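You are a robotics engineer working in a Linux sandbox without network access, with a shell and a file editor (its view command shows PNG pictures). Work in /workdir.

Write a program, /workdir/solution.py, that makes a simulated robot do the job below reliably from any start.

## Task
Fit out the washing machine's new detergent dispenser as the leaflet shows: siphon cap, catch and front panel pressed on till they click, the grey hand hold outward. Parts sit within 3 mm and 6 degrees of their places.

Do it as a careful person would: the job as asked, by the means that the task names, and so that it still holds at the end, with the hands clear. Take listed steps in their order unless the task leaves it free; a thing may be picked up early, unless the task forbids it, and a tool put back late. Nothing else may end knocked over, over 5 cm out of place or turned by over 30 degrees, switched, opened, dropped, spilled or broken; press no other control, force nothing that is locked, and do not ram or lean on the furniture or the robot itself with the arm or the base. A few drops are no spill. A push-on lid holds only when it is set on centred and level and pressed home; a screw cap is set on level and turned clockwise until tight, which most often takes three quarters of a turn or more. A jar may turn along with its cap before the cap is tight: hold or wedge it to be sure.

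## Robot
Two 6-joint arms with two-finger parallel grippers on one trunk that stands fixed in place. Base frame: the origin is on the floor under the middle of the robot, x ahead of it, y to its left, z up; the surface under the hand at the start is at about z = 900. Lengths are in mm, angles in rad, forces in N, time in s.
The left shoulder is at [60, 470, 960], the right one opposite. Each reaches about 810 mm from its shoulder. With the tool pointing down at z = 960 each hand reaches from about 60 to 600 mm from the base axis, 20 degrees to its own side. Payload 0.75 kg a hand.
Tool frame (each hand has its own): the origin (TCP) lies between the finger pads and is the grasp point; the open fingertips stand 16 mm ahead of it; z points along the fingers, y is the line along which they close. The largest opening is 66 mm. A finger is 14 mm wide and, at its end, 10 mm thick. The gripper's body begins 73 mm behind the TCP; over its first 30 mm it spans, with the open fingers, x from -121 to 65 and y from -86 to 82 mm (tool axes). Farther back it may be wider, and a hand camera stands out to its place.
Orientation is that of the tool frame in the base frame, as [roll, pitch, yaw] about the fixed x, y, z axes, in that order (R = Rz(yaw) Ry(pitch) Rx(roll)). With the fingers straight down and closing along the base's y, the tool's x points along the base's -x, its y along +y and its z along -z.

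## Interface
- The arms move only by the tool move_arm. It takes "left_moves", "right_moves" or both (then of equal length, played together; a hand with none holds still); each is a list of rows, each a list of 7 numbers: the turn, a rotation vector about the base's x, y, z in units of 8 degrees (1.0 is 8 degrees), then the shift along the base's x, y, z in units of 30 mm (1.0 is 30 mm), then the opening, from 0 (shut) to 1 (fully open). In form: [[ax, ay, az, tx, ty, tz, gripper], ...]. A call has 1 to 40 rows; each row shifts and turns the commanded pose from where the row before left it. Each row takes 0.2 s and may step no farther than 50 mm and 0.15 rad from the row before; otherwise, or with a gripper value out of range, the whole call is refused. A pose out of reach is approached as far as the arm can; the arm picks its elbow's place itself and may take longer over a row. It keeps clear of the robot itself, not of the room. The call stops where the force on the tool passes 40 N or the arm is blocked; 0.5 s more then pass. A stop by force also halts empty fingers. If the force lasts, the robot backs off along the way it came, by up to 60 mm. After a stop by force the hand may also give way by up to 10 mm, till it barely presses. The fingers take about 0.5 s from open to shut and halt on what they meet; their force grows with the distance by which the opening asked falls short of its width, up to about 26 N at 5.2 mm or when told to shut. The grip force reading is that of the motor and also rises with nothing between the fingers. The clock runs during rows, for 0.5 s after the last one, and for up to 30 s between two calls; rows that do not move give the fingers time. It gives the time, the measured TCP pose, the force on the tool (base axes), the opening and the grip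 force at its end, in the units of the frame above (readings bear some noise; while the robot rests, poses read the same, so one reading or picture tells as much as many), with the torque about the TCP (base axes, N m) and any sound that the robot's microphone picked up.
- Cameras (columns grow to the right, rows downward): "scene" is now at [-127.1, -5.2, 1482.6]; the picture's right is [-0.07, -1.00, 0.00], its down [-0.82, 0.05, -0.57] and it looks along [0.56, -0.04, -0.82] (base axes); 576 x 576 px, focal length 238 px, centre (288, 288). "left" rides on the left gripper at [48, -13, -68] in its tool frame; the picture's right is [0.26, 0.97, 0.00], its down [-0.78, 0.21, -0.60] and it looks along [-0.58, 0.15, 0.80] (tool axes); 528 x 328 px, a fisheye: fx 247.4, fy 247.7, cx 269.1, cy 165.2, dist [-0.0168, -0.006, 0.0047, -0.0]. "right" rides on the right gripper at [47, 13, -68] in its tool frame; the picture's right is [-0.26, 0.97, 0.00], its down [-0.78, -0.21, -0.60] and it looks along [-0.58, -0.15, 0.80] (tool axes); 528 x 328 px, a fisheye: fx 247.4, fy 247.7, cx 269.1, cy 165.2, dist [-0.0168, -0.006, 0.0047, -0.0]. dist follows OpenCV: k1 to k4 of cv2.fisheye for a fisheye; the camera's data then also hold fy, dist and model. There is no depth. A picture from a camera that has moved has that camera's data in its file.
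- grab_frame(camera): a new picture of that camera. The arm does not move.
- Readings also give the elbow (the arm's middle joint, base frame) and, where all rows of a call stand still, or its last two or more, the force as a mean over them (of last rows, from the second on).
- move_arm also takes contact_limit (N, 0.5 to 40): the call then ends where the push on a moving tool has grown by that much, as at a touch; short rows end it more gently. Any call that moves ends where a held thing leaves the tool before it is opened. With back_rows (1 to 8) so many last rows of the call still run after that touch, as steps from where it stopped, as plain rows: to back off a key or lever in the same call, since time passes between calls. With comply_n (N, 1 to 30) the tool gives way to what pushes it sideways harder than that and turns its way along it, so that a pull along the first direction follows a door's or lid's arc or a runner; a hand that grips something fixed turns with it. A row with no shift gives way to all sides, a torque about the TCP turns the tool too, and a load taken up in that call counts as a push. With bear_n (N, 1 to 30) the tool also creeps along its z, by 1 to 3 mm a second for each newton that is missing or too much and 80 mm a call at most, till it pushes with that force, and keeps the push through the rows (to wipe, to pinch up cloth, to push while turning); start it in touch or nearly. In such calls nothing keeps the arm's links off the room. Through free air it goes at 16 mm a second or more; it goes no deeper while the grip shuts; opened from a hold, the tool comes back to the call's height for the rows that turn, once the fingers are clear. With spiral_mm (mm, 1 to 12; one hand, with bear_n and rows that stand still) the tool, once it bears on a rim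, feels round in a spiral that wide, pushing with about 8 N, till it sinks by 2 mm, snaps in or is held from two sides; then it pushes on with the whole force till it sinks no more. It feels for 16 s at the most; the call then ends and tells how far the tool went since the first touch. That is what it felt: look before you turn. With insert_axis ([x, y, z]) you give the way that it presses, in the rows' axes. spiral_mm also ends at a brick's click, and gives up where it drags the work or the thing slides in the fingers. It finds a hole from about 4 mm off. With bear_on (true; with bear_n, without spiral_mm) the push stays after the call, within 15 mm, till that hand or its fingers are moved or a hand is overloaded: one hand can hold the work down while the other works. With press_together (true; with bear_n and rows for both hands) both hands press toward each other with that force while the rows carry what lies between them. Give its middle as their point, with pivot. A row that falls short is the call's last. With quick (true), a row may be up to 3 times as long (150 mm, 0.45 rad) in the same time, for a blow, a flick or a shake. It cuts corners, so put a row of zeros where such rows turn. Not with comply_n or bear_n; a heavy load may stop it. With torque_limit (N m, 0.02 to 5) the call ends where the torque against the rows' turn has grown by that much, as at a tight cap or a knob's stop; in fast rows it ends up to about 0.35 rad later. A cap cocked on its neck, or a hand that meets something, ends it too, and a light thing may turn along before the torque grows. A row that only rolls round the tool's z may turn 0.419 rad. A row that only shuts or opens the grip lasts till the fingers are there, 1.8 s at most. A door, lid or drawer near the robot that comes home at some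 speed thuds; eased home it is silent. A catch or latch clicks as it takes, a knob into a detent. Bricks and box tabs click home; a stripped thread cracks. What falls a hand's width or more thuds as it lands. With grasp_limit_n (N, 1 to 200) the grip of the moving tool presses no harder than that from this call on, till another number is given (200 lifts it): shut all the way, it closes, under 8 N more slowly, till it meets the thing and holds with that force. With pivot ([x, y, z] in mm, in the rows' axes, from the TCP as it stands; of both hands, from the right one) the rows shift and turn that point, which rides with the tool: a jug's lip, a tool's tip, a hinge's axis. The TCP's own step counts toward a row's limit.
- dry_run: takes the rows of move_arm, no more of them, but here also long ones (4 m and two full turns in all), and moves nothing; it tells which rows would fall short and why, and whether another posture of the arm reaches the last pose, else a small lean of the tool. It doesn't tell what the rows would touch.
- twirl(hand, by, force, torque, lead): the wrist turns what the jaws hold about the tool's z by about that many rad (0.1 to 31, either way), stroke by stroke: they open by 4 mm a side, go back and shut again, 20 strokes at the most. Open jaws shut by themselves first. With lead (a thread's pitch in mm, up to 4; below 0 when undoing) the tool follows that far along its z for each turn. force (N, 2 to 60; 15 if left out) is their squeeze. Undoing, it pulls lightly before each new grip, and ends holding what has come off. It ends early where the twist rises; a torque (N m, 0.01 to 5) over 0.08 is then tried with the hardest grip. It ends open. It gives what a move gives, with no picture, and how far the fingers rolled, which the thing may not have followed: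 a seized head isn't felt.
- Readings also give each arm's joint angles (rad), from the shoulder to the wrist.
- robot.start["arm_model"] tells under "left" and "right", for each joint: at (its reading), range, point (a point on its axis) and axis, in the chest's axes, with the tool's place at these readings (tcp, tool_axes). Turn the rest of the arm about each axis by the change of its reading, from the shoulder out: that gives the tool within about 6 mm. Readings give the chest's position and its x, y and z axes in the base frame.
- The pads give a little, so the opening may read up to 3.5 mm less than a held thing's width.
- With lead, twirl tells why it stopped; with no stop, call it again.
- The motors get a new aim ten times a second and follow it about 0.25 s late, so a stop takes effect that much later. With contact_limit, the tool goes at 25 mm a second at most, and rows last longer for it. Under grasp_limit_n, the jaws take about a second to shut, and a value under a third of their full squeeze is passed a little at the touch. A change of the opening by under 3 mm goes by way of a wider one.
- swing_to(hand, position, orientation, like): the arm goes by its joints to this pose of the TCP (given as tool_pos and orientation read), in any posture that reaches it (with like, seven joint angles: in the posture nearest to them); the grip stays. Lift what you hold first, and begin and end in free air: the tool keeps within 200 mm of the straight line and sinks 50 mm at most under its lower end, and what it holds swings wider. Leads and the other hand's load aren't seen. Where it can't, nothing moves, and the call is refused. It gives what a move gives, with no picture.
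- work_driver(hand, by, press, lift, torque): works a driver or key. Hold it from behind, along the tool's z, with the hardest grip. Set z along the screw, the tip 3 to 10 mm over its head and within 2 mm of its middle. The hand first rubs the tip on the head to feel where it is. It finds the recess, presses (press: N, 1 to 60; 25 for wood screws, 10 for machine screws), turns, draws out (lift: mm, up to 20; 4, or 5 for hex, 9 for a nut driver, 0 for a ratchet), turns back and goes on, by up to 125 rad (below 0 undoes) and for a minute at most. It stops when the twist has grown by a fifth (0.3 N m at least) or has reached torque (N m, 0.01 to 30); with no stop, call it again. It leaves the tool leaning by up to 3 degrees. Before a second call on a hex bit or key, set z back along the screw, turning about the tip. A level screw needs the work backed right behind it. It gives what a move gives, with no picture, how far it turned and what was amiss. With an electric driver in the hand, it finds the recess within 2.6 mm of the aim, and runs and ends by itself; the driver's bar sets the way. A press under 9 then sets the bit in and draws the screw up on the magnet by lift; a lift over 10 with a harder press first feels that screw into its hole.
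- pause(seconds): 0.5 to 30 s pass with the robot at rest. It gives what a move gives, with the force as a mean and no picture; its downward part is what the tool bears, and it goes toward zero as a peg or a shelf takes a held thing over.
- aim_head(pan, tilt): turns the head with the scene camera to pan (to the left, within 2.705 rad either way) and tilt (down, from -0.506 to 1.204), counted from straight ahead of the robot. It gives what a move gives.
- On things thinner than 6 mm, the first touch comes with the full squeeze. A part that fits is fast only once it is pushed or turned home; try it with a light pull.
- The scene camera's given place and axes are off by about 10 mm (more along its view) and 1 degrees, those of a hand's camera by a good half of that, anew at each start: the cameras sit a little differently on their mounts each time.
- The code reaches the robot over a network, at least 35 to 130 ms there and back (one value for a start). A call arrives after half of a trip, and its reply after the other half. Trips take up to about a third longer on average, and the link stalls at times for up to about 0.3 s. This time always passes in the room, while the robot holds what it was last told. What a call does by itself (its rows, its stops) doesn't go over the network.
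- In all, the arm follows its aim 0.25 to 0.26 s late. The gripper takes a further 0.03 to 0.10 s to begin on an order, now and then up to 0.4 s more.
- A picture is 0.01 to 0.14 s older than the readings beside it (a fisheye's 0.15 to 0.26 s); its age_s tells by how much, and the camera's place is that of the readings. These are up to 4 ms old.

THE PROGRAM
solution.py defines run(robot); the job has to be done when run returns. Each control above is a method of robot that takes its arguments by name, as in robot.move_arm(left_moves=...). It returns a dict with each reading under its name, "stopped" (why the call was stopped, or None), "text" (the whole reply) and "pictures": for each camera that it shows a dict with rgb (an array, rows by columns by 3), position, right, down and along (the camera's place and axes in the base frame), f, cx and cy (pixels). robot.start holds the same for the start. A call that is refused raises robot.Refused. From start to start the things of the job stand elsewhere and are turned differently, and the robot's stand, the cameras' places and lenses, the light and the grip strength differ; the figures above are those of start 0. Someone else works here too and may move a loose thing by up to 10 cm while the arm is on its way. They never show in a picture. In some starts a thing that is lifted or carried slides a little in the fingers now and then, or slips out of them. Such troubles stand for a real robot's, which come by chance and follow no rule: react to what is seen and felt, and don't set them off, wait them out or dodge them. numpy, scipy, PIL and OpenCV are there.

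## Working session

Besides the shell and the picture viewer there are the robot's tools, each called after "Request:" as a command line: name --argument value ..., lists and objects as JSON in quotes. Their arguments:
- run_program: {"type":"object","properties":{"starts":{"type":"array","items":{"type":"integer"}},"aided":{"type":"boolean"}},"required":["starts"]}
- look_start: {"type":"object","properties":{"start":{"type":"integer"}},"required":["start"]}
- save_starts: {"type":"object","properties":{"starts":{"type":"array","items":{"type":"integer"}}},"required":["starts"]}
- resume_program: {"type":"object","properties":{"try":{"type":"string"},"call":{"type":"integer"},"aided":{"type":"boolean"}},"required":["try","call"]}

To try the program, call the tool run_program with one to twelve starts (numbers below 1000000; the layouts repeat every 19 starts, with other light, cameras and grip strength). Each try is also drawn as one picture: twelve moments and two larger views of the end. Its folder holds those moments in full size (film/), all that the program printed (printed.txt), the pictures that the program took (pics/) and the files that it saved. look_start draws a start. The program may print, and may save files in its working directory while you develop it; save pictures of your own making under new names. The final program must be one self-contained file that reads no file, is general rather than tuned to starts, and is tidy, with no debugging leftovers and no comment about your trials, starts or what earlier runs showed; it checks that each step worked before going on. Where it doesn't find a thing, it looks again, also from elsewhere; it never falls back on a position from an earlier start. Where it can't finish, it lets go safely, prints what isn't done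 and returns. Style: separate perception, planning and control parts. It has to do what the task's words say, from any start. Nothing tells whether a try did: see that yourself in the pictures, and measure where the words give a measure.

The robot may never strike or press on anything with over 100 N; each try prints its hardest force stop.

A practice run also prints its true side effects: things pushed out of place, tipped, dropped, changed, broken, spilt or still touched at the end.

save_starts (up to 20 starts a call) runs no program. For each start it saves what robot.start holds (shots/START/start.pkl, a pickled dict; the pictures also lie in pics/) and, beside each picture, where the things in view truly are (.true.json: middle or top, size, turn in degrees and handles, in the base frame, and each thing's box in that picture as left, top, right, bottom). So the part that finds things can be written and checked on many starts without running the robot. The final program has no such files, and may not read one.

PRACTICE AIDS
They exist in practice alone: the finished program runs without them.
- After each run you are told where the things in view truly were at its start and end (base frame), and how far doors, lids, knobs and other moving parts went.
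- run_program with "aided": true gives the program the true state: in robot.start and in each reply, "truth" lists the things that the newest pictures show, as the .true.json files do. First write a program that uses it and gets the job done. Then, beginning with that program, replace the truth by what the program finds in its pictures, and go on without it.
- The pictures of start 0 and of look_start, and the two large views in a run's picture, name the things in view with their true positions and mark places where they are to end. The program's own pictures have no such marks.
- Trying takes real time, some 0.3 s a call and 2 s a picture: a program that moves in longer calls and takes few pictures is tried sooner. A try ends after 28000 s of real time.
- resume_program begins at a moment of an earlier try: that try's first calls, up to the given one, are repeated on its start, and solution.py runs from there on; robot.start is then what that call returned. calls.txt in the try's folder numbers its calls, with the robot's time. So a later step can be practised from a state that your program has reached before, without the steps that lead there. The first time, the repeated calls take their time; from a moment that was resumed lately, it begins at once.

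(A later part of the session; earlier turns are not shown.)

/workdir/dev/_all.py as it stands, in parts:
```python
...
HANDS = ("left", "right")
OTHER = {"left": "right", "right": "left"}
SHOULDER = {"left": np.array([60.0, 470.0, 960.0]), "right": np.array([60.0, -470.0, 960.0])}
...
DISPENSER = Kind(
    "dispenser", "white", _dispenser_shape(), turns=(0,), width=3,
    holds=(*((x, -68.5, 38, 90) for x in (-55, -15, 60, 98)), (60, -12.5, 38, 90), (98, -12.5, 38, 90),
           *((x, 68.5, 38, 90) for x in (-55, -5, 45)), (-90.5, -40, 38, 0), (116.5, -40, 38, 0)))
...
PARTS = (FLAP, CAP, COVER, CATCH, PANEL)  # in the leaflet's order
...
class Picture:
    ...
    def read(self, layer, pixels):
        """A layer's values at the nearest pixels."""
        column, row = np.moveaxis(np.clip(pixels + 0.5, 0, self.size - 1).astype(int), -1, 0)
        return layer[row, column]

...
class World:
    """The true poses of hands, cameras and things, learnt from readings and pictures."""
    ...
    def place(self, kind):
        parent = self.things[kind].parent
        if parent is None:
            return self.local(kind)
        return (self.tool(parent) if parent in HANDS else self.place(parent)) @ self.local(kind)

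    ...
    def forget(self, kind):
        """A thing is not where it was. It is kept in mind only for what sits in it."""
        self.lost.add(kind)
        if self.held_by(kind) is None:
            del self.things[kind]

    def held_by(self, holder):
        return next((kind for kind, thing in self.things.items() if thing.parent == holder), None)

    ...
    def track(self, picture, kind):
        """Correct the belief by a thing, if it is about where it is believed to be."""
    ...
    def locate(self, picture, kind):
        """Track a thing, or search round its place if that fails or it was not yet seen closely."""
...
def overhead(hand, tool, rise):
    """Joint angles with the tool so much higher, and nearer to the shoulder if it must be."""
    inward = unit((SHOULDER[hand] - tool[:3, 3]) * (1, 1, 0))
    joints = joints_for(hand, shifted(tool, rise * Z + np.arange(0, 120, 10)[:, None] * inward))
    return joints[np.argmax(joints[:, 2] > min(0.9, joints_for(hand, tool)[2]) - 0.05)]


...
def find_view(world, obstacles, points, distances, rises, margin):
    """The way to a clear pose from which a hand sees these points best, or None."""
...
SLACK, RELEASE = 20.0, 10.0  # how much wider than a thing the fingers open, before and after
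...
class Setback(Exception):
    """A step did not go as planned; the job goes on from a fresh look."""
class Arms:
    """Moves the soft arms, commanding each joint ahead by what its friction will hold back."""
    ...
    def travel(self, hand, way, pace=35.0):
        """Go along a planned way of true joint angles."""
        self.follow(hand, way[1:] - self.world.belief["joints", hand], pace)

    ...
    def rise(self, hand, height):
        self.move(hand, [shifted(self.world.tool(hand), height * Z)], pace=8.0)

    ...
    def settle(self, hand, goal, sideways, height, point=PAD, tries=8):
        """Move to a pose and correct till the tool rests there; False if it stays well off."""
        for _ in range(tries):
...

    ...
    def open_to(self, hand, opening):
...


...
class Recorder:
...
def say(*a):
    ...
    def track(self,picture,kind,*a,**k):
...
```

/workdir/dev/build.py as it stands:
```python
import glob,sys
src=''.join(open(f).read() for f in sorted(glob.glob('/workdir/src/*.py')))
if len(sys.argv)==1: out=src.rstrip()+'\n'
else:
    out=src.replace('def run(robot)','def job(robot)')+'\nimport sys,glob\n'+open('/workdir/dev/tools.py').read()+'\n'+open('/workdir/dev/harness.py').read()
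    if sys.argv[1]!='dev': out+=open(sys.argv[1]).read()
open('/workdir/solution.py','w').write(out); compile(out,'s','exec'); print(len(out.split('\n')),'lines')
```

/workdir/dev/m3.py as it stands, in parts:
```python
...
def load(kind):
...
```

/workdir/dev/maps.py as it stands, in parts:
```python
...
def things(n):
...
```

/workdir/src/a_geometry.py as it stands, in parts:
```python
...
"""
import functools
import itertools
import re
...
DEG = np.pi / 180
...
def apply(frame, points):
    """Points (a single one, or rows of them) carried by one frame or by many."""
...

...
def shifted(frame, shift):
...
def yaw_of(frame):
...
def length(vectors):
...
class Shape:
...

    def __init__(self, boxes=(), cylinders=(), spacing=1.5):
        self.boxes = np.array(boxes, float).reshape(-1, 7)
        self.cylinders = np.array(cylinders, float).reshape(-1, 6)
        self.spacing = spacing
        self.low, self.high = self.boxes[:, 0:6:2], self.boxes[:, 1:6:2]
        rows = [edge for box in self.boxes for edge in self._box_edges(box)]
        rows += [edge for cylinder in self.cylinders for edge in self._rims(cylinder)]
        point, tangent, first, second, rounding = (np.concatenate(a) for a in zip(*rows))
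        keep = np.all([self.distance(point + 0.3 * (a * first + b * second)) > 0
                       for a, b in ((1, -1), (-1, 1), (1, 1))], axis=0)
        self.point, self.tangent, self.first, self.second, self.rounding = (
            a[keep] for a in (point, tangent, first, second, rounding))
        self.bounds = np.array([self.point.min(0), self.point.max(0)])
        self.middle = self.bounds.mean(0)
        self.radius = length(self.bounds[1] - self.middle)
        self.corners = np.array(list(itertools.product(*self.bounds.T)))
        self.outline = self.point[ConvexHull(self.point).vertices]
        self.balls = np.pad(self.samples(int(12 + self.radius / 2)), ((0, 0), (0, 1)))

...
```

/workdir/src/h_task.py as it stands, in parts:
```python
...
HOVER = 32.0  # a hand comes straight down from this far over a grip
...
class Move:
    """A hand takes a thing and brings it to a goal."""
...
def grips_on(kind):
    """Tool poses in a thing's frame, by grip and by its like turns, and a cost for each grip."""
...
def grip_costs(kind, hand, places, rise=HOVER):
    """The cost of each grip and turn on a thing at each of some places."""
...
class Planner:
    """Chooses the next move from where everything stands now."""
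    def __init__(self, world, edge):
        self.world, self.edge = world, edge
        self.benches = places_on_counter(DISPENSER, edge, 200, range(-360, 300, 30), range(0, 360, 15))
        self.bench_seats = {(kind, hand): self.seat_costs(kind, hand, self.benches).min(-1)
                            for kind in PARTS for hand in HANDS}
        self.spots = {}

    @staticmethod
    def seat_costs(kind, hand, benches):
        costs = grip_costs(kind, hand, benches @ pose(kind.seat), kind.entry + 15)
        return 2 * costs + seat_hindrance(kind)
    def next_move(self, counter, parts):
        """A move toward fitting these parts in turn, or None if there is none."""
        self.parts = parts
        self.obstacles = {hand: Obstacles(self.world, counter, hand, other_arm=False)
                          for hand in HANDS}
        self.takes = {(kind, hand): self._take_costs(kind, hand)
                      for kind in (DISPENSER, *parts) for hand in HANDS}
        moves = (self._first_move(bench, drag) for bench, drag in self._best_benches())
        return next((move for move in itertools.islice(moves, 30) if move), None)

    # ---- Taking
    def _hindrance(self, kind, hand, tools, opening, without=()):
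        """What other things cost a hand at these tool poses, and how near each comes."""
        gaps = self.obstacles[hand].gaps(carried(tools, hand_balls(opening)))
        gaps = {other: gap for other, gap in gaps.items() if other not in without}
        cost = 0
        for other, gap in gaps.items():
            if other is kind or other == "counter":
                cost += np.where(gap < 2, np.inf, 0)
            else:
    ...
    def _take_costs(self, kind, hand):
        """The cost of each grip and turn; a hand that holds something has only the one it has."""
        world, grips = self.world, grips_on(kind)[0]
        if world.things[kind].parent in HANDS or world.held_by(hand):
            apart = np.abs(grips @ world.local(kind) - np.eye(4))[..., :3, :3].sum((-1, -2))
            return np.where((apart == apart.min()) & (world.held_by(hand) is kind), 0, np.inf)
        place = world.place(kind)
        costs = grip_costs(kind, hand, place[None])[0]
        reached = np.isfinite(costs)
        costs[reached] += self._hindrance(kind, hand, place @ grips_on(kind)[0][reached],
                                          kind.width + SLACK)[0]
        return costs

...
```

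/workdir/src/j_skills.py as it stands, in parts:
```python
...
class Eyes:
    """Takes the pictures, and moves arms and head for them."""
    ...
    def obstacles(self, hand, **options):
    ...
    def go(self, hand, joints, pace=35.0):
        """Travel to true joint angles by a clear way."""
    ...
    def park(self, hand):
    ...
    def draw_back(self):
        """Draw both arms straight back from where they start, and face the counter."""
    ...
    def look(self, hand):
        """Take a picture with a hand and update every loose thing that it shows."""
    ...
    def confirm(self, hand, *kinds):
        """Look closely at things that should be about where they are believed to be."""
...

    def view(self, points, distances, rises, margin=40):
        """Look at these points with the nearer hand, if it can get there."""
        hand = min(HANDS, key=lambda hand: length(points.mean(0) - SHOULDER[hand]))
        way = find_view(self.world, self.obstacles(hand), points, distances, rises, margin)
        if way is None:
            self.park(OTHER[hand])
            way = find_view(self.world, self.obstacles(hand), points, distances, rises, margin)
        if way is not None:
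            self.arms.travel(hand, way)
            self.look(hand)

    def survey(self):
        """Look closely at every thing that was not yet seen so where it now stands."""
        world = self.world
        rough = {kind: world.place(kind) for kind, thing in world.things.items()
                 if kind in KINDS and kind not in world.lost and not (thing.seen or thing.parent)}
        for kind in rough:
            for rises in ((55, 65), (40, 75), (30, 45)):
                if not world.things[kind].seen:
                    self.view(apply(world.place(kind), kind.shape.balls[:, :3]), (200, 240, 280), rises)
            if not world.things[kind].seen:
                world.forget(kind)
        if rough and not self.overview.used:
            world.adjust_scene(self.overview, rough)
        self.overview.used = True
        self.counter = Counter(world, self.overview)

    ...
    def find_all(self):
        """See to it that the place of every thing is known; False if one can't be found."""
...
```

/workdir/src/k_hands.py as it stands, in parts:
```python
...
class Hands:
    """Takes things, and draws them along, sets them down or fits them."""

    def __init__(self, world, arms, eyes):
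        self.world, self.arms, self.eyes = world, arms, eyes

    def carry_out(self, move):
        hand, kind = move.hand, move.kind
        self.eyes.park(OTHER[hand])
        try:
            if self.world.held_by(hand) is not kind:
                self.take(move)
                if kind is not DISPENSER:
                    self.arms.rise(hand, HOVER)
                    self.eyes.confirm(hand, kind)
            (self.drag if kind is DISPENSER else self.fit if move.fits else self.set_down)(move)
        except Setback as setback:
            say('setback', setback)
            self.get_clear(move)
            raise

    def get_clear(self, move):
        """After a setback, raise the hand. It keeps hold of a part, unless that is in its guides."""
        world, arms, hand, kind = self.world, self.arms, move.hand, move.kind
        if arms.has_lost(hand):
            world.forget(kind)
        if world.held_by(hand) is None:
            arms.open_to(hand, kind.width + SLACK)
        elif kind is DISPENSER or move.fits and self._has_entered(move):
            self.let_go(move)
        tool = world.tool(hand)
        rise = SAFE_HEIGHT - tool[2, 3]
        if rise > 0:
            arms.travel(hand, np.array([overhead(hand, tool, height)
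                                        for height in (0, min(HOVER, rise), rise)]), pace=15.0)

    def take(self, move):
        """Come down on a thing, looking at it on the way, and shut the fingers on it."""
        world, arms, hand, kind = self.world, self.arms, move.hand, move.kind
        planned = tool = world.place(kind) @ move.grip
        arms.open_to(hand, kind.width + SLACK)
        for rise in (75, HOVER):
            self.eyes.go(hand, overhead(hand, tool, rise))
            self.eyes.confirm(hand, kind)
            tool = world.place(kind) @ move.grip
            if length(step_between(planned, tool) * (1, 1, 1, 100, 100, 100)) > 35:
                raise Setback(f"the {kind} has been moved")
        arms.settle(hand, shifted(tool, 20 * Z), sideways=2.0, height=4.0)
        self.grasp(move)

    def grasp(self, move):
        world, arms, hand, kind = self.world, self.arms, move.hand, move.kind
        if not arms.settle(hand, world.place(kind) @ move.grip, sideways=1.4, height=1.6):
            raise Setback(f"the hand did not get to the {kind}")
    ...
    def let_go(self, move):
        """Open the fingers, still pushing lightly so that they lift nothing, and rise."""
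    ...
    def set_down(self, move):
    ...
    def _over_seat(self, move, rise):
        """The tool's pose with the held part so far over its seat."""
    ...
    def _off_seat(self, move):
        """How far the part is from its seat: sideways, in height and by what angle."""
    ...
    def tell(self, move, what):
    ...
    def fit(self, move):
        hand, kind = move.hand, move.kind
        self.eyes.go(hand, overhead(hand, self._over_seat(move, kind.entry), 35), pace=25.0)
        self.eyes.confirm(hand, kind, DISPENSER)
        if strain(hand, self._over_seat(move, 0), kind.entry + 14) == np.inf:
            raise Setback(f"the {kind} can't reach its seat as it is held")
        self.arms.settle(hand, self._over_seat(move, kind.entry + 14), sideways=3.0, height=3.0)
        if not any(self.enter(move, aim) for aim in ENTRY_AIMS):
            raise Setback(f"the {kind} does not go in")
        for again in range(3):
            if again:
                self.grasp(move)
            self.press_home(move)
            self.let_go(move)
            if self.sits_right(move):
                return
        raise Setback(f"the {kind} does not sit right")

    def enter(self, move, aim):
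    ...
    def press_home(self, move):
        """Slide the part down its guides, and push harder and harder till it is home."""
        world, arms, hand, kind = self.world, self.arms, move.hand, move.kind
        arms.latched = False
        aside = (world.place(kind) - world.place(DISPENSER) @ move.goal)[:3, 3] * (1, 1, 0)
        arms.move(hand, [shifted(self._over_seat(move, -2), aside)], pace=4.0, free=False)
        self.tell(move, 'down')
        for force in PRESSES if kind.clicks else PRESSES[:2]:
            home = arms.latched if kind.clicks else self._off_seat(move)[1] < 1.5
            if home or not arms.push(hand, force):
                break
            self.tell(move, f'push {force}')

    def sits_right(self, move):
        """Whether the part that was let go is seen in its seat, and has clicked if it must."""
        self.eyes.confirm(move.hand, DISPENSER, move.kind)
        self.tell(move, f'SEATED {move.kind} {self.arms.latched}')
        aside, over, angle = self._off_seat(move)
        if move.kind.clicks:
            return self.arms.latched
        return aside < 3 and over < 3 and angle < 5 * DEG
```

```bash
cd /workdir; cat > src/l_job.py <<'E'
# =============================================================================
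# Control: the job
# =============================================================================
MOST_STEPS, MOST_PRESSES = 50, 3


class Job:
    """Fits the parts in the leaflet's order, choosing each step from what was last seen."""

    def __init__(self, robot):
        self.world = World(robot.start)
        self.arms = Arms(robot, self.world)
        self.eyes = Eyes(robot, self.world, self.arms)
        self.hands = Hands(self.world, self.arms, self.eyes)
        self.planner, self.move, self.presses = None, None, 0
        self.to_fit, self.unsure = list(PARTS), []

    def work(self):
        self.eyes.draw_back()
        for _ in range(MOST_STEPS):
            try:
                if not (self.to_fit and self.step()):
                    return
            except Setback as setback:
                say('SETBACK', setback)
                print(f"Setback: {setback}.")

    def step(self):
        """Take one step toward fitting the next part; False if there is none to take."""
        if not self.eyes.find_all():
            print("Not found: " + listed(self.world.lost))
            return False
        if self.world.things[self.to_fit[0]].parent is DISPENSER:
            self.check()
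            return True
        self.planner = self.planner or Planner(self.world, self.eyes.counter.edge)
        move = self.planner.next_move(self.eyes.counter, self.to_fit)
        if move is None:
            print(f"There is no way to bring the {self.to_fit[0]} to its seat.")
            return False
        say('MOVE', move.kind, move.hand, 'fits' if move.fits else '', move.goal[:2, 3], round(yaw_of(move.goal) / DEG), 'lean', round(np.arccos(-move.grip[2, 2]) / DEG))
        self.move, self.presses = move, 1
        try:
            self.hands.carry_out(move)
        except Setback:
            self.planner.avoid(move)
            raise
        return True

    def check(self):
        """Go on to the next part if this one is home, or else press it again."""
        if self.hands.sits_right(self.move):
            self.to_fit.pop(0)
        elif self.presses < MOST_PRESSES:
            self.presses += 1
            self.hands.press_again(self.move)
        else:
            self.unsure.append(self.to_fit.pop(0))

    def finish(self):
        """Leave the hands empty and clear, and say how far the job got."""
        for action, hand in itertools.product((self.hands.put_back, self.eyes.park), HANDS):
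            try:
                action(hand)
            except (Setback, self.arms.robot.Refused) as trouble:
                print(f"While finishing: {trouble}.")
        if self.unsure:
            print("Put in, but perhaps not home: " + listed(self.unsure))
        if self.to_fit:
            print("Not fitted: " + listed(self.to_fit))
        if not self.unsure and not self.to_fit:
            print("All parts are fitted.")


def listed(kinds):
    return ", ".join(kind.name for kind in kinds) + "."


def run(robot):
    job = Job(robot)
    try:
        job.work()
    except (Setback, robot.Refused) as trouble:
        print(f"Stopped: {trouble}.")
    job.finish()
E
python3 - <<'E'
p='/workdir/src/k_hands.py'; s=open(p).read()
a=s.index('    def __init__'); b=s.index('    def get_clear')
s=s[:a]+'''    def __init__(self, world, arms, eyes):
        self.world, self.arms, self.eyes = world, arms, eyes
        self.way_back = {}  # for each hand, the move that undoes its last pick

    def carry_out(self, move):
        hand, kind = move.hand, move.kind
        self.eyes.park(OTHER[hand])
        with self.clear_on_setback(move):
            if self.world.held_by(hand) is not kind:
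                self.take(move)
                if kind is not DISPENSER:
                    self.way_back[hand] = Move(kind, hand, move.grip, self.world.place(kind))
                    self.arms.rise(hand, HOVER)
                    self.eyes.confirm(hand, kind)
            (self.drag if kind is DISPENSER else self.fit if move.fits else self.set_down)(move)

    def press_again(self, move):
        self.eyes.park(OTHER[move.hand])
        with self.clear_on_setback(move):
            self.take(move)
            self.press_home(move)
            self.let_go(move)

    def put_back(self, hand):
        """Set down what a hand still holds where it came from."""
        if self.world.held_by(hand) in PARTS:
            self.set_down(self.way_back[hand])

    @contextlib.contextmanager
    def clear_on_setback(self, move):
        try:
            yield
        except Setback:
            self.get_clear(move)
            raise

'''+s[b:]
s=s.replace('''        for again in range(3):
            if again:
                self.grasp(move)
            self.press_home(move)
            self.let_go(move)
            if self.sits_right(move):
                return
        raise Setback(f"the {kind} does not sit right")
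''','''        self.press_home(move)
        self.let_go(move)
''')
s=s.replace('''        hand, kind = move.hand, move.kind
        self.eyes.go(hand, overhead(hand, self._over_seat(move, kind.entry), 35), pace=25.0)
''','''        hand, kind = move.hand, move.kind
        self.arms.latched = False
        self.eyes.go(hand, overhead(hand, self._over_seat(move, kind.entry), 35), pace=25.0)
''')
s=s.replace("        arms.latched = False\n        aside","        aside")
a=s.index('    def sits_right')
s=s[:a]+'''    def sits_right(self, move):
        """Whether the part that was let go is seen in its seat, and has clicked if it must."""
        world, kind = self.world, move.kind
        seen = self.eyes.sees_in_dispenser(move.hand, kind)
        self.tell(move, f'SEATED {move.kind} {seen} {self.arms.latched}')
        if kind.clicks and self.arms.latched:
            return True
        if not seen:
            world.forget(kind)
            raise Setback(f"the {kind} is not in its seat")
        aside, over, angle = self._off_seat(move)
        return not kind.clicks and aside < 3 and over < 3 and angle < 5 * DEG


'''
s=s.replace('''        arms.settle(hand, shifted(tool, 20 * Z), sideways=2.0, height=4.0)
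        self.grasp(move)

    def grasp(self, move):
        world, arms, hand, kind = self.world, self.arms, move.hand, move.kind
        if not arms.settle(hand, world.place(kind) @ move.grip, sideways=1.4, height=1.6):''','''        arms.settle(hand, shifted(tool, 20 * Z), sideways=2.0, height=4.0)
        if not arms.settle(hand, tool, sideways=1.4, height=1.6):''')
open(p,'w').write(s)

p='/workdir/src/a_geometry.py'; s=open(p).read()
s=s.replace("import functools\n","import contextlib\nimport functools\n"); open(p,'w').write(s)

p='/workdir/src/j_skills.py'; s=open(p).read()
a=s.index('    def view(self'); b=s.index('    def survey')
s=s[:a]+'''    def sees_in_dispenser(self, hand, kind):
        """Whether a part is about in its seat, as seen from here or else from further off."""
        world = self.world
        for rises in (None, (55, 70), (35, 50)):
            if rises:
                hand = self.face(apply(world.place(kind), kind.shape.balls[:, :3]), (170, 220), rises)
            if hand:
                picture = self.picture(hand)
                if world.locate(picture, DISPENSER) and world.track(picture, kind):
                    return True
        return False

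    def face(self, points, distances, rises, margin=40):
        """Turn the nearer hand's camera on these points and give that hand, if it can get there."""
        hand = min(HANDS, key=lambda hand: length(points.mean(0) - SHOULDER[hand]))
        way = find_view(self.world, self.obstacles(hand), points, distances, rises, margin)
        if way is None:
            self.park(OTHER[hand])
            way = find_view(self.world, self.obstacles(hand), points, distances, rises, margin)
        if way is None:
            return None
        self.arms.travel(hand, way)
        return hand

    def view(self, *aim, **options):
        hand = self.face(*aim, **options)
        if hand:
            self.look(hand)

'''+s[b:]
open(p,'w').write(s)

p='/workdir/src/h_task.py'; s=open(p).read()
s=s.replace('''        self.spots = {}

''','''        self.spots = {}
        self.mishaps = {(kind, hand): np.zeros(grips_on(kind)[0].shape[:2])
                        for kind in KINDS for hand in HANDS}

''',1)
s=s.replace('''    # ---- Taking
''','''    def avoid(self, move):
        """Make a grip with which a move failed dearer, and a little that hand as well."""
        same = np.abs(grips_on(move.kind)[0] - move.grip).sum((-1, -2)) < 1e-6
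        self.mishaps[move.kind, move.hand] += 0.05 + 0.2 * same

    # ---- Taking
''',1)
s=s.replace("costs = grip_costs(kind, hand, place[None])[0]\n        reached","costs = grip_costs(kind, hand, place[None])[0] + self.mishaps[kind, hand]\n        reached")
open(p,'w').write(s)
E
python3 - <<'E'
import pickle,glob
n=0
for f in glob.glob('/workdir/runs/01*/log.pkl'):
    for name,k,r in pickle.load(open(f,'rb')):
        if name=='grab_frame':
            n+=1
            if n==1: print(r.keys(), r.get('text'))
            if 'heard' in r.get('text',''): print(f,r['text'])
print(n)
E
cat dev/tools.py | head -40
```

```text
dict_keys(['stopped', 'text', 'taken', 'truth', 'pictures']) taken
452
np.set_printoptions(suppress=True,precision=2,linewidth=190)
K6=np.array([1,1,1,57.3,57.3,57.3])
TN={DISPENSER:'white detergent',PANEL:'front panel',COVER:'softener cover',CATCH:'release catch',FLAP:'liquid flap',CAP:'siphon cap',STAND:'flap stand'}
def tr_of(T,kind):
    for t in T:
        if TN[kind] in t['name']: return t
def tr_pose(t,kind):
    if 'yaw' not in t: return None
    return pose([*t['centre'][:2],t['foot_top_z'][0]],about(Z,t['yaw']*DEG))@pose((4,0,0) if kind is PANEL else (0,0,0))
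def tr_err(W,T,kind):
    t=tr_of(T,kind)
    if t is None or kind not in W.things: return None
    a,b=tr_pose(t,kind),W.place(kind); per=360/len(kind.turns); dy=((yaw_of(b)-yaw_of(a))/DEG+per/2)%per-per/2
    return np.r_[apply(b,kind.shape.middle*(1,1,kind is not DISPENSER))-[*t['centre'][:2],900 if kind is DISPENSER else (2*t['centre'][2]+sum(t['foot_top_z']))/4],0 if kind is CAP else dy]
def shot_things(n):
    T={}
    for f in glob.glob(f'/workdir/shots/{n}/pics/*.true.json'):
        for t in json.load(open(f))['things']: T[t['name']]=t
    return list(T.values())
COLS={DISPENSER:(0,0,255),PANEL:(0,140,255),STAND:(0,255,255)}
def overlay(W,pic,sc=2,flip=None,raw=None,text=''):
    rgb=pic.rgb if raw is None else raw
    im=cv2.resize(np.ascontiguousarray(rgb[:,:,::-1]).clip(0,255).astype(np.uint8),None,fx=sc,fy=sc,interpolation=cv2.INTER_CUBIC); cam=W.camera(pic.name)
    def dots(uv,col):
        for u in uv[pic.shows(uv,0)]: cv2.circle(im,(int(round((u[0]+.5)*sc-.5)),int(round((u[1]+.5)*sc-.5))),0 if sc<1.5 else 1,col,-1)
    for k in W.things:
        T=inverse(cam)@W.place(k); e=k.shape.edges_from(inverse(T)[:3,3]); P=apply(T,e.point); P=P[~W.hidden(pic.name,cam[:3,3],apply(cam,P),k)]
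        dots(pic.project(P),COLS.get(k,(0,255,255) if k is COVER else (0,0,255)))
    for h in HANDS: dots(pic.project(apply(inverse(cam)@W.tool(h),finger_edges(W.opening[h]).point[::2])),(0,255,0))
    if flip if flip is not None else (pic.name!='scene' and cam[2,1]>0): im=np.ascontiguousarray(im[::-1,::-1])
    cv2.putText(im,text,(4,16),0,.55,(0,0,0),3); cv2.putText(im,text,(4,16),0,.55,(0,255,255),1); return im
def grid(t,out,cols=2):
    H=max(a.shape[0] for a in t);Wd=max(a.shape[1] for a in t)
    t=[np.pad(a,((0,H-a.shape[0]),(0,Wd-a.shape[1]),(0,0))) for a in t]
    while len(t)%cols: t.append(np.zeros_like(t[0]))
    cv2.imwrite(out,np.vstack([np.hstack(t[i:i+cols]) for i in range(0,len(t),cols)]))
```

```bash
cd /workdir; python3 - <<'E'
p='/workdir/src/j_skills.py'; s=open(p).read()
s=s.replace('''            if hand:
                picture = self.picture(hand)
                if world.locate(picture, DISPENSER) and world.track(picture, kind):
                    return True
''','''            if hand:
                picture, spot = self.picture(hand), world.locate if rises else world.track
                if spot(picture, DISPENSER) and world.track(picture, kind):
                    return True
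''')
open(p,'w').write(s)
p='/workdir/src/k_hands.py'; s=open(p).read()
s=s.replace('''        arms.open_to(hand, kind.width + SLACK)
        for rise''','''        arms.open_to(hand, kind.width + (RELEASE if world.things[kind].parent else SLACK))
        for rise''')
s=s.replace('''        if world.held_by(hand) is None:
            arms.open_to(hand, kind.width + SLACK)
''','''        if world.held_by(hand) is None:
            arms.open_to(hand, max(kind.width + RELEASE, world.opening[hand]))
''')
open(p,'w').write(s)
E
python3 dev/build.py dev
```

```text
2199 lines
```

Request:
run_program --starts '[38,39,40,41,42,43]' --aided true

```text
start 38: the program ran to its end; ended at 399 s after 230 calls; force stops 0; side effects: none; picture: runs/019_start38/film.png
truly, at the start (base frame, mm): white detergent dispenser middle [466.0, 134.0, 925.0], turned -81.0 degrees; blue liquid flap middle [387.0, -419.0, 936.0], turned -62.0 degrees; purple softener cover middle [465.0, -283.0, 914.0], turned -147.0 degrees; blue siphon cap middle [472.0, -160.0, 926.0], turned -77.0 degrees; green release catch middle [366.0, -334.0, 911.0], turned -116.0 degrees; dispenser front panel middle [343.0, -120.0, 934.0], turned -158.0 degrees; flap stand middle [387.0, -420.0, 911.0], turned -62.0 degrees; oven mode dial middle [249.0, -360.0, 798.0], turned to 0.0 degrees (shut 0.0, open 270.0); floor spray bottle head middle [639.0, 167.0, 1036.0], turned -78.0 degrees; floor spray bottle trigger middle [632.0, 197.0, 1114.0], turned to -0.0 degrees (shut 0.0, open 20.0); floor spray bottle middle [640.0, 160.0, 1003.0], turned -78.0 degrees; top drawer middle [506.0, 35.0, 772.0], slid to 0.0 (shut 0.0, open 475.0); sponge middle [630.0, -370.0, 916.0]
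truly, at the end (base frame, mm): white detergent dispenser middle [357.0, -131.0, 925.0], turned -89.0 degrees; blue liquid flap middle [317.0, -165.0, 934.0], turned -89.0 degrees; purple softener cover middle [370.0, -100.0, 948.0], turned -90.0 degrees; blue siphon cap middle [371.0, -212.0, 936.0], turned -74.0 degrees; green release catch middle [411.0, -219.0, 951.0], turned -89.0 degrees; dispenser front panel middle [356.0, -19.0, 940.0], turned -89.0 degrees; leaflet middle [405.0, 531.0, 1033.0], turned -89.0 degrees; flap stand middle [387.0, -420.0, 911.0], turned -62.0 degrees; oven mode dial middle [249.0, -360.0, 798.0], turned to 0.0 degrees (shut 0.0, open 270.0); oven temperature dial middle [249.0, -700.0, 798.0], turned to 0.0 degrees (shut 0.0, open 260.0)
truly, parts that move: oven mode dial turns from 0 (shut) to 270 (open) degrees: 0 at the start, 0 to 0 on the way, 0 at the end; floor spray bottle trigger turns from 0 (shut) to 20 (open) degrees: -0 at the start, -0 to -0 on the way, -0 at the end; top drawer slides from 0 (shut) to 475 (open) mm: 0 at the start, 0 to 0 on the way, 0 at the end; oven temperature dial turns from 0 (shut) to 260 (open) degrees: 0 at the start, 0 to 0 on the way, 0 at the end; second drawer slides from 0 (shut) to 475 (open) mm: 0 at the start, 0 to 0 on the way, 0 at the end
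Setback: the dispenser is not where it was.
All parts are fitted.
cpu 84

start 39: the program ran to its end; ended at 452 s after 286 calls; force stops 0; side effects: none; picture: runs/019_start39/film.png
truly, at the start (base frame, mm): white detergent dispenser middle [417.0, 104.0, 925.0], turned -45.0 degrees; blue liquid flap middle [366.0, -316.0, 936.0], turned -99.0 degrees; purple softener cover middle [423.0, -107.0, 914.0], turned 11.0 degrees; blue siphon cap middle [461.0, -296.0, 926.0], turned -82.0 degrees; green release catch middle [428.0, -482.0, 911.0], turned 95.0 degrees; dispenser front panel middle [418.0, -173.0, 934.0], turned -87.0 degrees; flap stand middle [366.0, -316.0, 911.0], turned -99.0 degrees; oven mode dial middle [249.0, -360.0, 798.0], turned to 0.0 degrees (shut 0.0, open 270.0); floor spray bottle head middle [639.0, 167.0, 1036.0], turned -78.0 degrees; floor spray bottle trigger middle [632.0, 197.0, 1114.0], turned to -0.0 degrees (shut 0.0, open 20.0); sponge middle [630.0, -370.0, 916.0]; floor spray bottle middle [640.0, 160.0, 1003.0], turned -78.0 degrees; top drawer middle [506.0, 35.0, 772.0], slid to 0.0 (shut 0.0, open 475.0); microfibre cloth middle [700.0, -130.0, 906.0]
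truly, at the end (base frame, mm): white detergent dispenser middle [369.0, -128.0, 925.0], turned -89.0 degrees; blue liquid flap middle [330.0, -161.0, 934.0], turned -89.0 degrees; purple softener cover middle [382.0, -94.0, 948.0], turned 91.0 degrees; blue siphon cap middle [385.0, -208.0, 936.0], turned -63.0 degrees; green release catch middle [425.0, -214.0, 951.0], turned -89.0 degrees; dispenser front panel middle [366.0, -16.0, 940.0], turned -89.0 degrees; leaflet middle [419.0, 564.0, 1033.0], turned -92.0 degrees; flap stand middle [366.0, -317.0, 911.0], turned -99.0 degrees; oven mode dial middle [249.0, -360.0, 798.0], turned to 0.0 degrees (shut 0.0, open 270.0); oven temperature dial middle [249.0, -700.0, 798.0], turned to 0.0 degrees (shut 0.0, open 260.0)
truly, parts that move: oven mode dial turns from 0 (shut) to 270 (open) degrees: 0 at the start, 0 to 0 on the way, 0 at the end; floor spray bottle trigger turns from 0 (shut) to 20 (open) degrees: -0 at the start, -0 to -0 on the way, -0 at the end; top drawer slides from 0 (shut) to 475 (open) mm: 0 at the start, 0 to 0 on the way, 0 at the end; oven temperature dial turns from 0 (shut) to 260 (open) degrees: 0 at the start, 0 to 0 on the way, 0 at the end; second drawer slides from 0 (shut) to 475 (open) mm: 0 at the start, 0 to 0 on the way, 0 at the end; oven door turns from 0 (shut) to 88 (open) degrees: -0 at the start, -0 to -0 on the way, -0 at the end
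All parts are fitted.
cpu 88

start 40: the program ran to its end; ended at 1286 s after 863 calls; force stops 0; side effects: none; picture: runs/019_start40/film.png
truly, at the start (base frame, mm): white detergent dispenser middle [461.0, 164.0, 925.0], turned 71.0 degrees; blue liquid flap middle [419.0, -383.0, 936.0], turned -101.0 degrees; purple softener cover middle [485.0, -70.0, 914.0], turned 112.0 degrees; blue siphon cap middle [414.0, -242.0, 926.0], turned -70.0 degrees; green release catch middle [359.0, -313.0, 911.0], turned -61.0 degrees; dispenser front panel middle [401.0, -164.0, 934.0], turned -100.0 degrees; flap stand middle [418.0, -384.0, 911.0], turned -101.0 degrees; floor spray bottle head middle [639.0, 167.0, 1036.0], turned -78.0 degrees; floor spray bottle trigger middle [632.0, 197.0, 1114.0], turned to -0.0 degrees (shut 0.0, open 20.0); oven mode dial middle [249.0, -360.0, 798.0], turned to 0.0 degrees (shut 0.0, open 270.0); floor spray bottle middle [640.0, 160.0, 1003.0], turned -78.0 degrees; top drawer middle [506.0, 35.0, 772.0], slid to 0.0 (shut 0.0, open 475.0); sponge middle [630.0, -370.0, 916.0]; microfibre cloth middle [700.0, -130.0, 906.0]
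truly, at the end (base frame, mm): white detergent dispenser middle [365.0, -58.0, 925.0], turned 89.0 degrees; blue liquid flap middle [406.0, -27.0, 934.0], turned -91.0 degrees; purple softener cover middle [376.0, 314.0, 914.0], turned -151.0 degrees; blue siphon cap middle [353.0, 23.0, 936.0], turned -135.0 degrees; green release catch middle [359.0, -313.0, 911.0], turned -61.0 degrees; dispenser front panel middle [335.0, -416.0, 934.0], turned -152.0 degrees; leaflet middle [400.0, 575.0, 1033.0], turned -90.0 degrees; flap stand middle [418.0, -384.0, 911.0], turned -101.0 degrees; oven mode dial middle [249.0, -360.0, 798.0], turned to 0.0 degrees (shut 0.0, open 270.0); oven temperature dial middle [249.0, -700.0, 798.0], turned to 0.0 degrees (shut 0.0, open 260.0)
truly, parts that move: floor spray bottle trigger turns from 0 (shut) to 20 (open) degrees: -0 at the start, -0 to -0 on the way, -0 at the end; oven mode dial turns from 0 (shut) to 270 (open) degrees: 0 at the start, 0 to 0 on the way, 0 at the end; top drawer slides from 0 (shut) to 475 (open) mm: 0 at the start, 0 to 0 on the way, 0 at the end; oven temperature dial turns from 0 (shut) to 260 (open) degrees: 0 at the start, 0 to 0 on the way, 0 at the end; second drawer slides from 0 (shut) to 475 (open) mm: 0 at the start, 0 to 0 on the way, 0 at the end
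Setback: the cover is not where it was.
Not fitted: cover, catch, front panel.
cpu 207

start 41: the program ran to its end; ended at 710 s after 489 calls; force stops 0; side effects: none; picture: runs/019_start41/film.png
truly, at the start (base frame, mm): white detergent dispenser middle [461.0, 250.0, 925.0], turned -100.0 degrees; blue liquid flap middle [399.0, -390.0, 936.0], turned -118.0 degrees; purple softener cover middle [422.0, -278.0, 914.0], turned 83.0 degrees; blue siphon cap middle [325.0, -92.0, 926.0], turned -84.0 degrees; green release catch middle [380.0, -202.0, 911.0], turned -105.0 degrees; dispenser front panel middle [407.0, 0.0, 934.0], turned -116.0 degrees; floor spray bottle head middle [639.0, 217.0, 1036.0], turned -78.0 degrees; floor spray bottle trigger middle [632.0, 247.0, 1114.0], turned to -0.0 degrees (shut 0.0, open 20.0); flap stand middle [399.0, -390.0, 911.0], turned -118.0 degrees; oven mode dial middle [249.0, -310.0, 798.0], turned to 0.0 degrees (shut 0.0, open 270.0); floor spray bottle middle [640.0, 210.0, 1003.0], turned -78.0 degrees; top drawer middle [506.0, 85.0, 772.0], slid to 0.0 (shut 0.0, open 475.0)
truly, at the end (base frame, mm): white detergent dispenser middle [382.0, -45.0, 925.0], turned -107.0 degrees; blue liquid flap middle [334.0, -65.0, 934.0], turned -107.0 degrees; purple softener cover middle [405.0, -18.0, 948.0], turned 73.0 degrees; blue siphon cap middle [371.0, -126.0, 936.0], turned 176.0 degrees; green release catch middle [407.0, -145.0, 951.0], turned -107.0 degrees; dispenser front panel middle [415.0, 62.0, 940.0], turned -107.0 degrees; leaflet middle [422.0, 612.0, 1033.0], turned -92.0 degrees; flap stand middle [398.0, -391.0, 911.0], turned -119.0 degrees; oven temperature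 dial middle [249.0, -650.0, 798.0], turned to 0.0 degrees (shut 0.0, open 260.0); oven mode dial middle [249.0, -310.0, 798.0], turned to 0.0 degrees (shut 0.0, open 270.0)
truly, parts that move: floor spray bottle trigger turns from 0 (shut) to 20 (open) degrees: -0 at the start, -0 to -0 on the way, -0 at the end; oven mode dial turns from 0 (shut) to 270 (open) degrees: 0 at the start, 0 to 0 on the way, 0 at the end; top drawer slides from 0 (shut) to 475 (open) mm: 0 at the start, 0 to 0 on the way, 0 at the end; oven temperature dial turns from 0 (shut) to 260 (open) degrees: 0 at the start, 0 to 0 on the way, 0 at the end; second drawer slides from 0 (shut) to 475 (open) mm: 0 at the start, 0 to 0 on the way, 0 at the end
Setback: the catch is not where it was.
All parts are fitted.
cpu 135

start 42: the program ran to its end; ended at 460 s after 304 calls; force stops 0; side effects: none; picture: runs/019_start42/film.png
truly, at the start (base frame, mm): white detergent dispenser middle [442.0, 136.0, 925.0], turned -86.0 degrees; blue liquid flap middle [364.0, -404.0, 936.0], turned -80.0 degrees; purple softener cover middle [397.0, -37.0, 914.0], turned -15.0 degrees; blue siphon cap middle [472.0, -289.0, 926.0], turned -116.0 degrees; green release catch middle [371.0, -335.0, 911.0], turned -53.0 degrees; dispenser front panel middle [412.0, -143.0, 934.0], turned -112.0 degrees; floor spray bottle trigger middle [632.0, 197.0, 1114.0], turned to -0.0 degrees (shut 0.0, open 20.0); floor spray bottle head middle [639.0, 167.0, 1036.0], turned -78.0 degrees; flap stand middle [364.0, -405.0, 911.0], turned -80.0 degrees; floor spray bottle middle [640.0, 160.0, 1003.0], turned -78.0 degrees; oven mode dial middle [249.0, -360.0, 798.0], turned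 to 0.0 degrees (shut 0.0, open 270.0); top drawer middle [506.0, 35.0, 772.0], slid to 0.0 (shut 0.0, open 475.0)
truly, at the end (base frame, mm): white detergent dispenser middle [374.0, -152.0, 925.0], turned -91.0 degrees; blue liquid flap middle [333.0, -184.0, 934.0], turned -91.0 degrees; purple softener cover middle [388.0, -121.0, 948.0], turned 89.0 degrees; blue siphon cap middle [386.0, -233.0, 936.0], turned -101.0 degrees; green release catch middle [425.0, -241.0, 951.0], turned 88.0 degrees; dispenser front panel middle [376.0, -40.0, 940.0], turned -91.0 degrees; leaflet middle [424.0, 560.0, 1033.0], turned -90.0 degrees; flap stand middle [364.0, -405.0, 911.0], turned -80.0 degrees; oven mode dial middle [249.0, -360.0, 798.0], turned to 0.0 degrees (shut 0.0, open 270.0); oven temperature dial middle [249.0, -700.0, 798.0], turned to 0.0 degrees (shut 0.0, open 260.0)
truly, parts that move: floor spray bottle trigger turns from 0 (shut) to 20 (open) degrees: -0 at the start, -0 to -0 on the way, -0 at the end; oven mode dial turns from 0 (shut) to 270 (open) degrees: 0 at the start, 0 to 0 on the way, 0 at the end; top drawer slides from 0 (shut) to 475 (open) mm: 0 at the start, 0 to 0 on the way, 0 at the end; oven temperature dial turns from 0 (shut) to 260 (open) degrees: 0 at the start, 0 to 0 on the way, 0 at the end; second drawer slides from 0 (shut) to 475 (open) mm: 0 at the start, 0 to 0 on the way, 0 at the end
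All parts are fitted.
cpu 88

start 43: the program ran to its end; ended at 546 s after 341 calls; force stops 0; side effects: none; picture: runs/019_start43/film.png
truly, at the start (base frame, mm): white detergent dispenser middle [524.0, 181.0, 925.0], turned 14.0 degrees; blue liquid flap middle [593.0, -220.0, 936.0], turned -98.0 degrees; purple softener cover middle [474.0, -350.0, 914.0], turned 116.0 degrees; blue siphon cap middle [445.0, -187.0, 926.0], turned 69.0 degrees; green release catch middle [496.0, -234.0, 911.0], turned -88.0 degrees; dispenser front panel middle [556.0, -70.0, 934.0], turned -94.0 degrees; oven temperature dial middle [349.0, -650.0, 798.0], turned to 0.0 degrees (shut 0.0, open 260.0)
truly, at the end (base frame, mm): white detergent dispenser middle [443.0, -120.0, 925.0], turned -92.0 degrees; blue liquid flap middle [402.0, -152.0, 934.0], turned -92.0 degrees; purple softener cover middle [458.0, -88.0, 948.0], turned -92.0 degrees; blue siphon cap middle [454.0, -202.0, 936.0], turned 97.0 degrees; green release catch middle [493.0, -210.0, 951.0], turned -92.0 degrees; dispenser front panel middle [447.0, -8.0, 940.0], turned -92.0 degrees; leaflet middle [508.0, 595.0, 1033.0], turned -92.0 degrees; oven temperature dial middle [349.0, -650.0, 798.0], turned to 0.0 degrees (shut 0.0, open 260.0); oven mode dial middle [349.0, -310.0, 798.0], turned to 0.0 degrees (shut 0.0, open 270.0)
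truly, parts that move: oven temperature dial turns from 0 (shut) to 260 (open) degrees: 0 at the start, 0 to 0 on the way, 0 at the end; oven mode dial turns from 0 (shut) to 270 (open) degrees: 0 at the start, 0 to 0 on the way, 0 at the end; top drawer slides from 0 (shut) to 475 (open) mm: 0 at the start, 0 to 0 on the way, 0 at the end; floor spray bottle trigger turns from 0 (shut) to 20 (open) degrees: -0 at the start, -0 to -0 on the way, -0 at the end; second drawer slides from 0 (shut) to 475 (open) mm: 0 at the start, 0 to 0 on the way, 0 at the end; oven door turns from 0 (shut) to 88 (open) degrees: -0 at the start, -0 to -0 on the way, -0 at the end
Setback: the dispenser is not where it was.
All parts are fitted.
cpu 106
```

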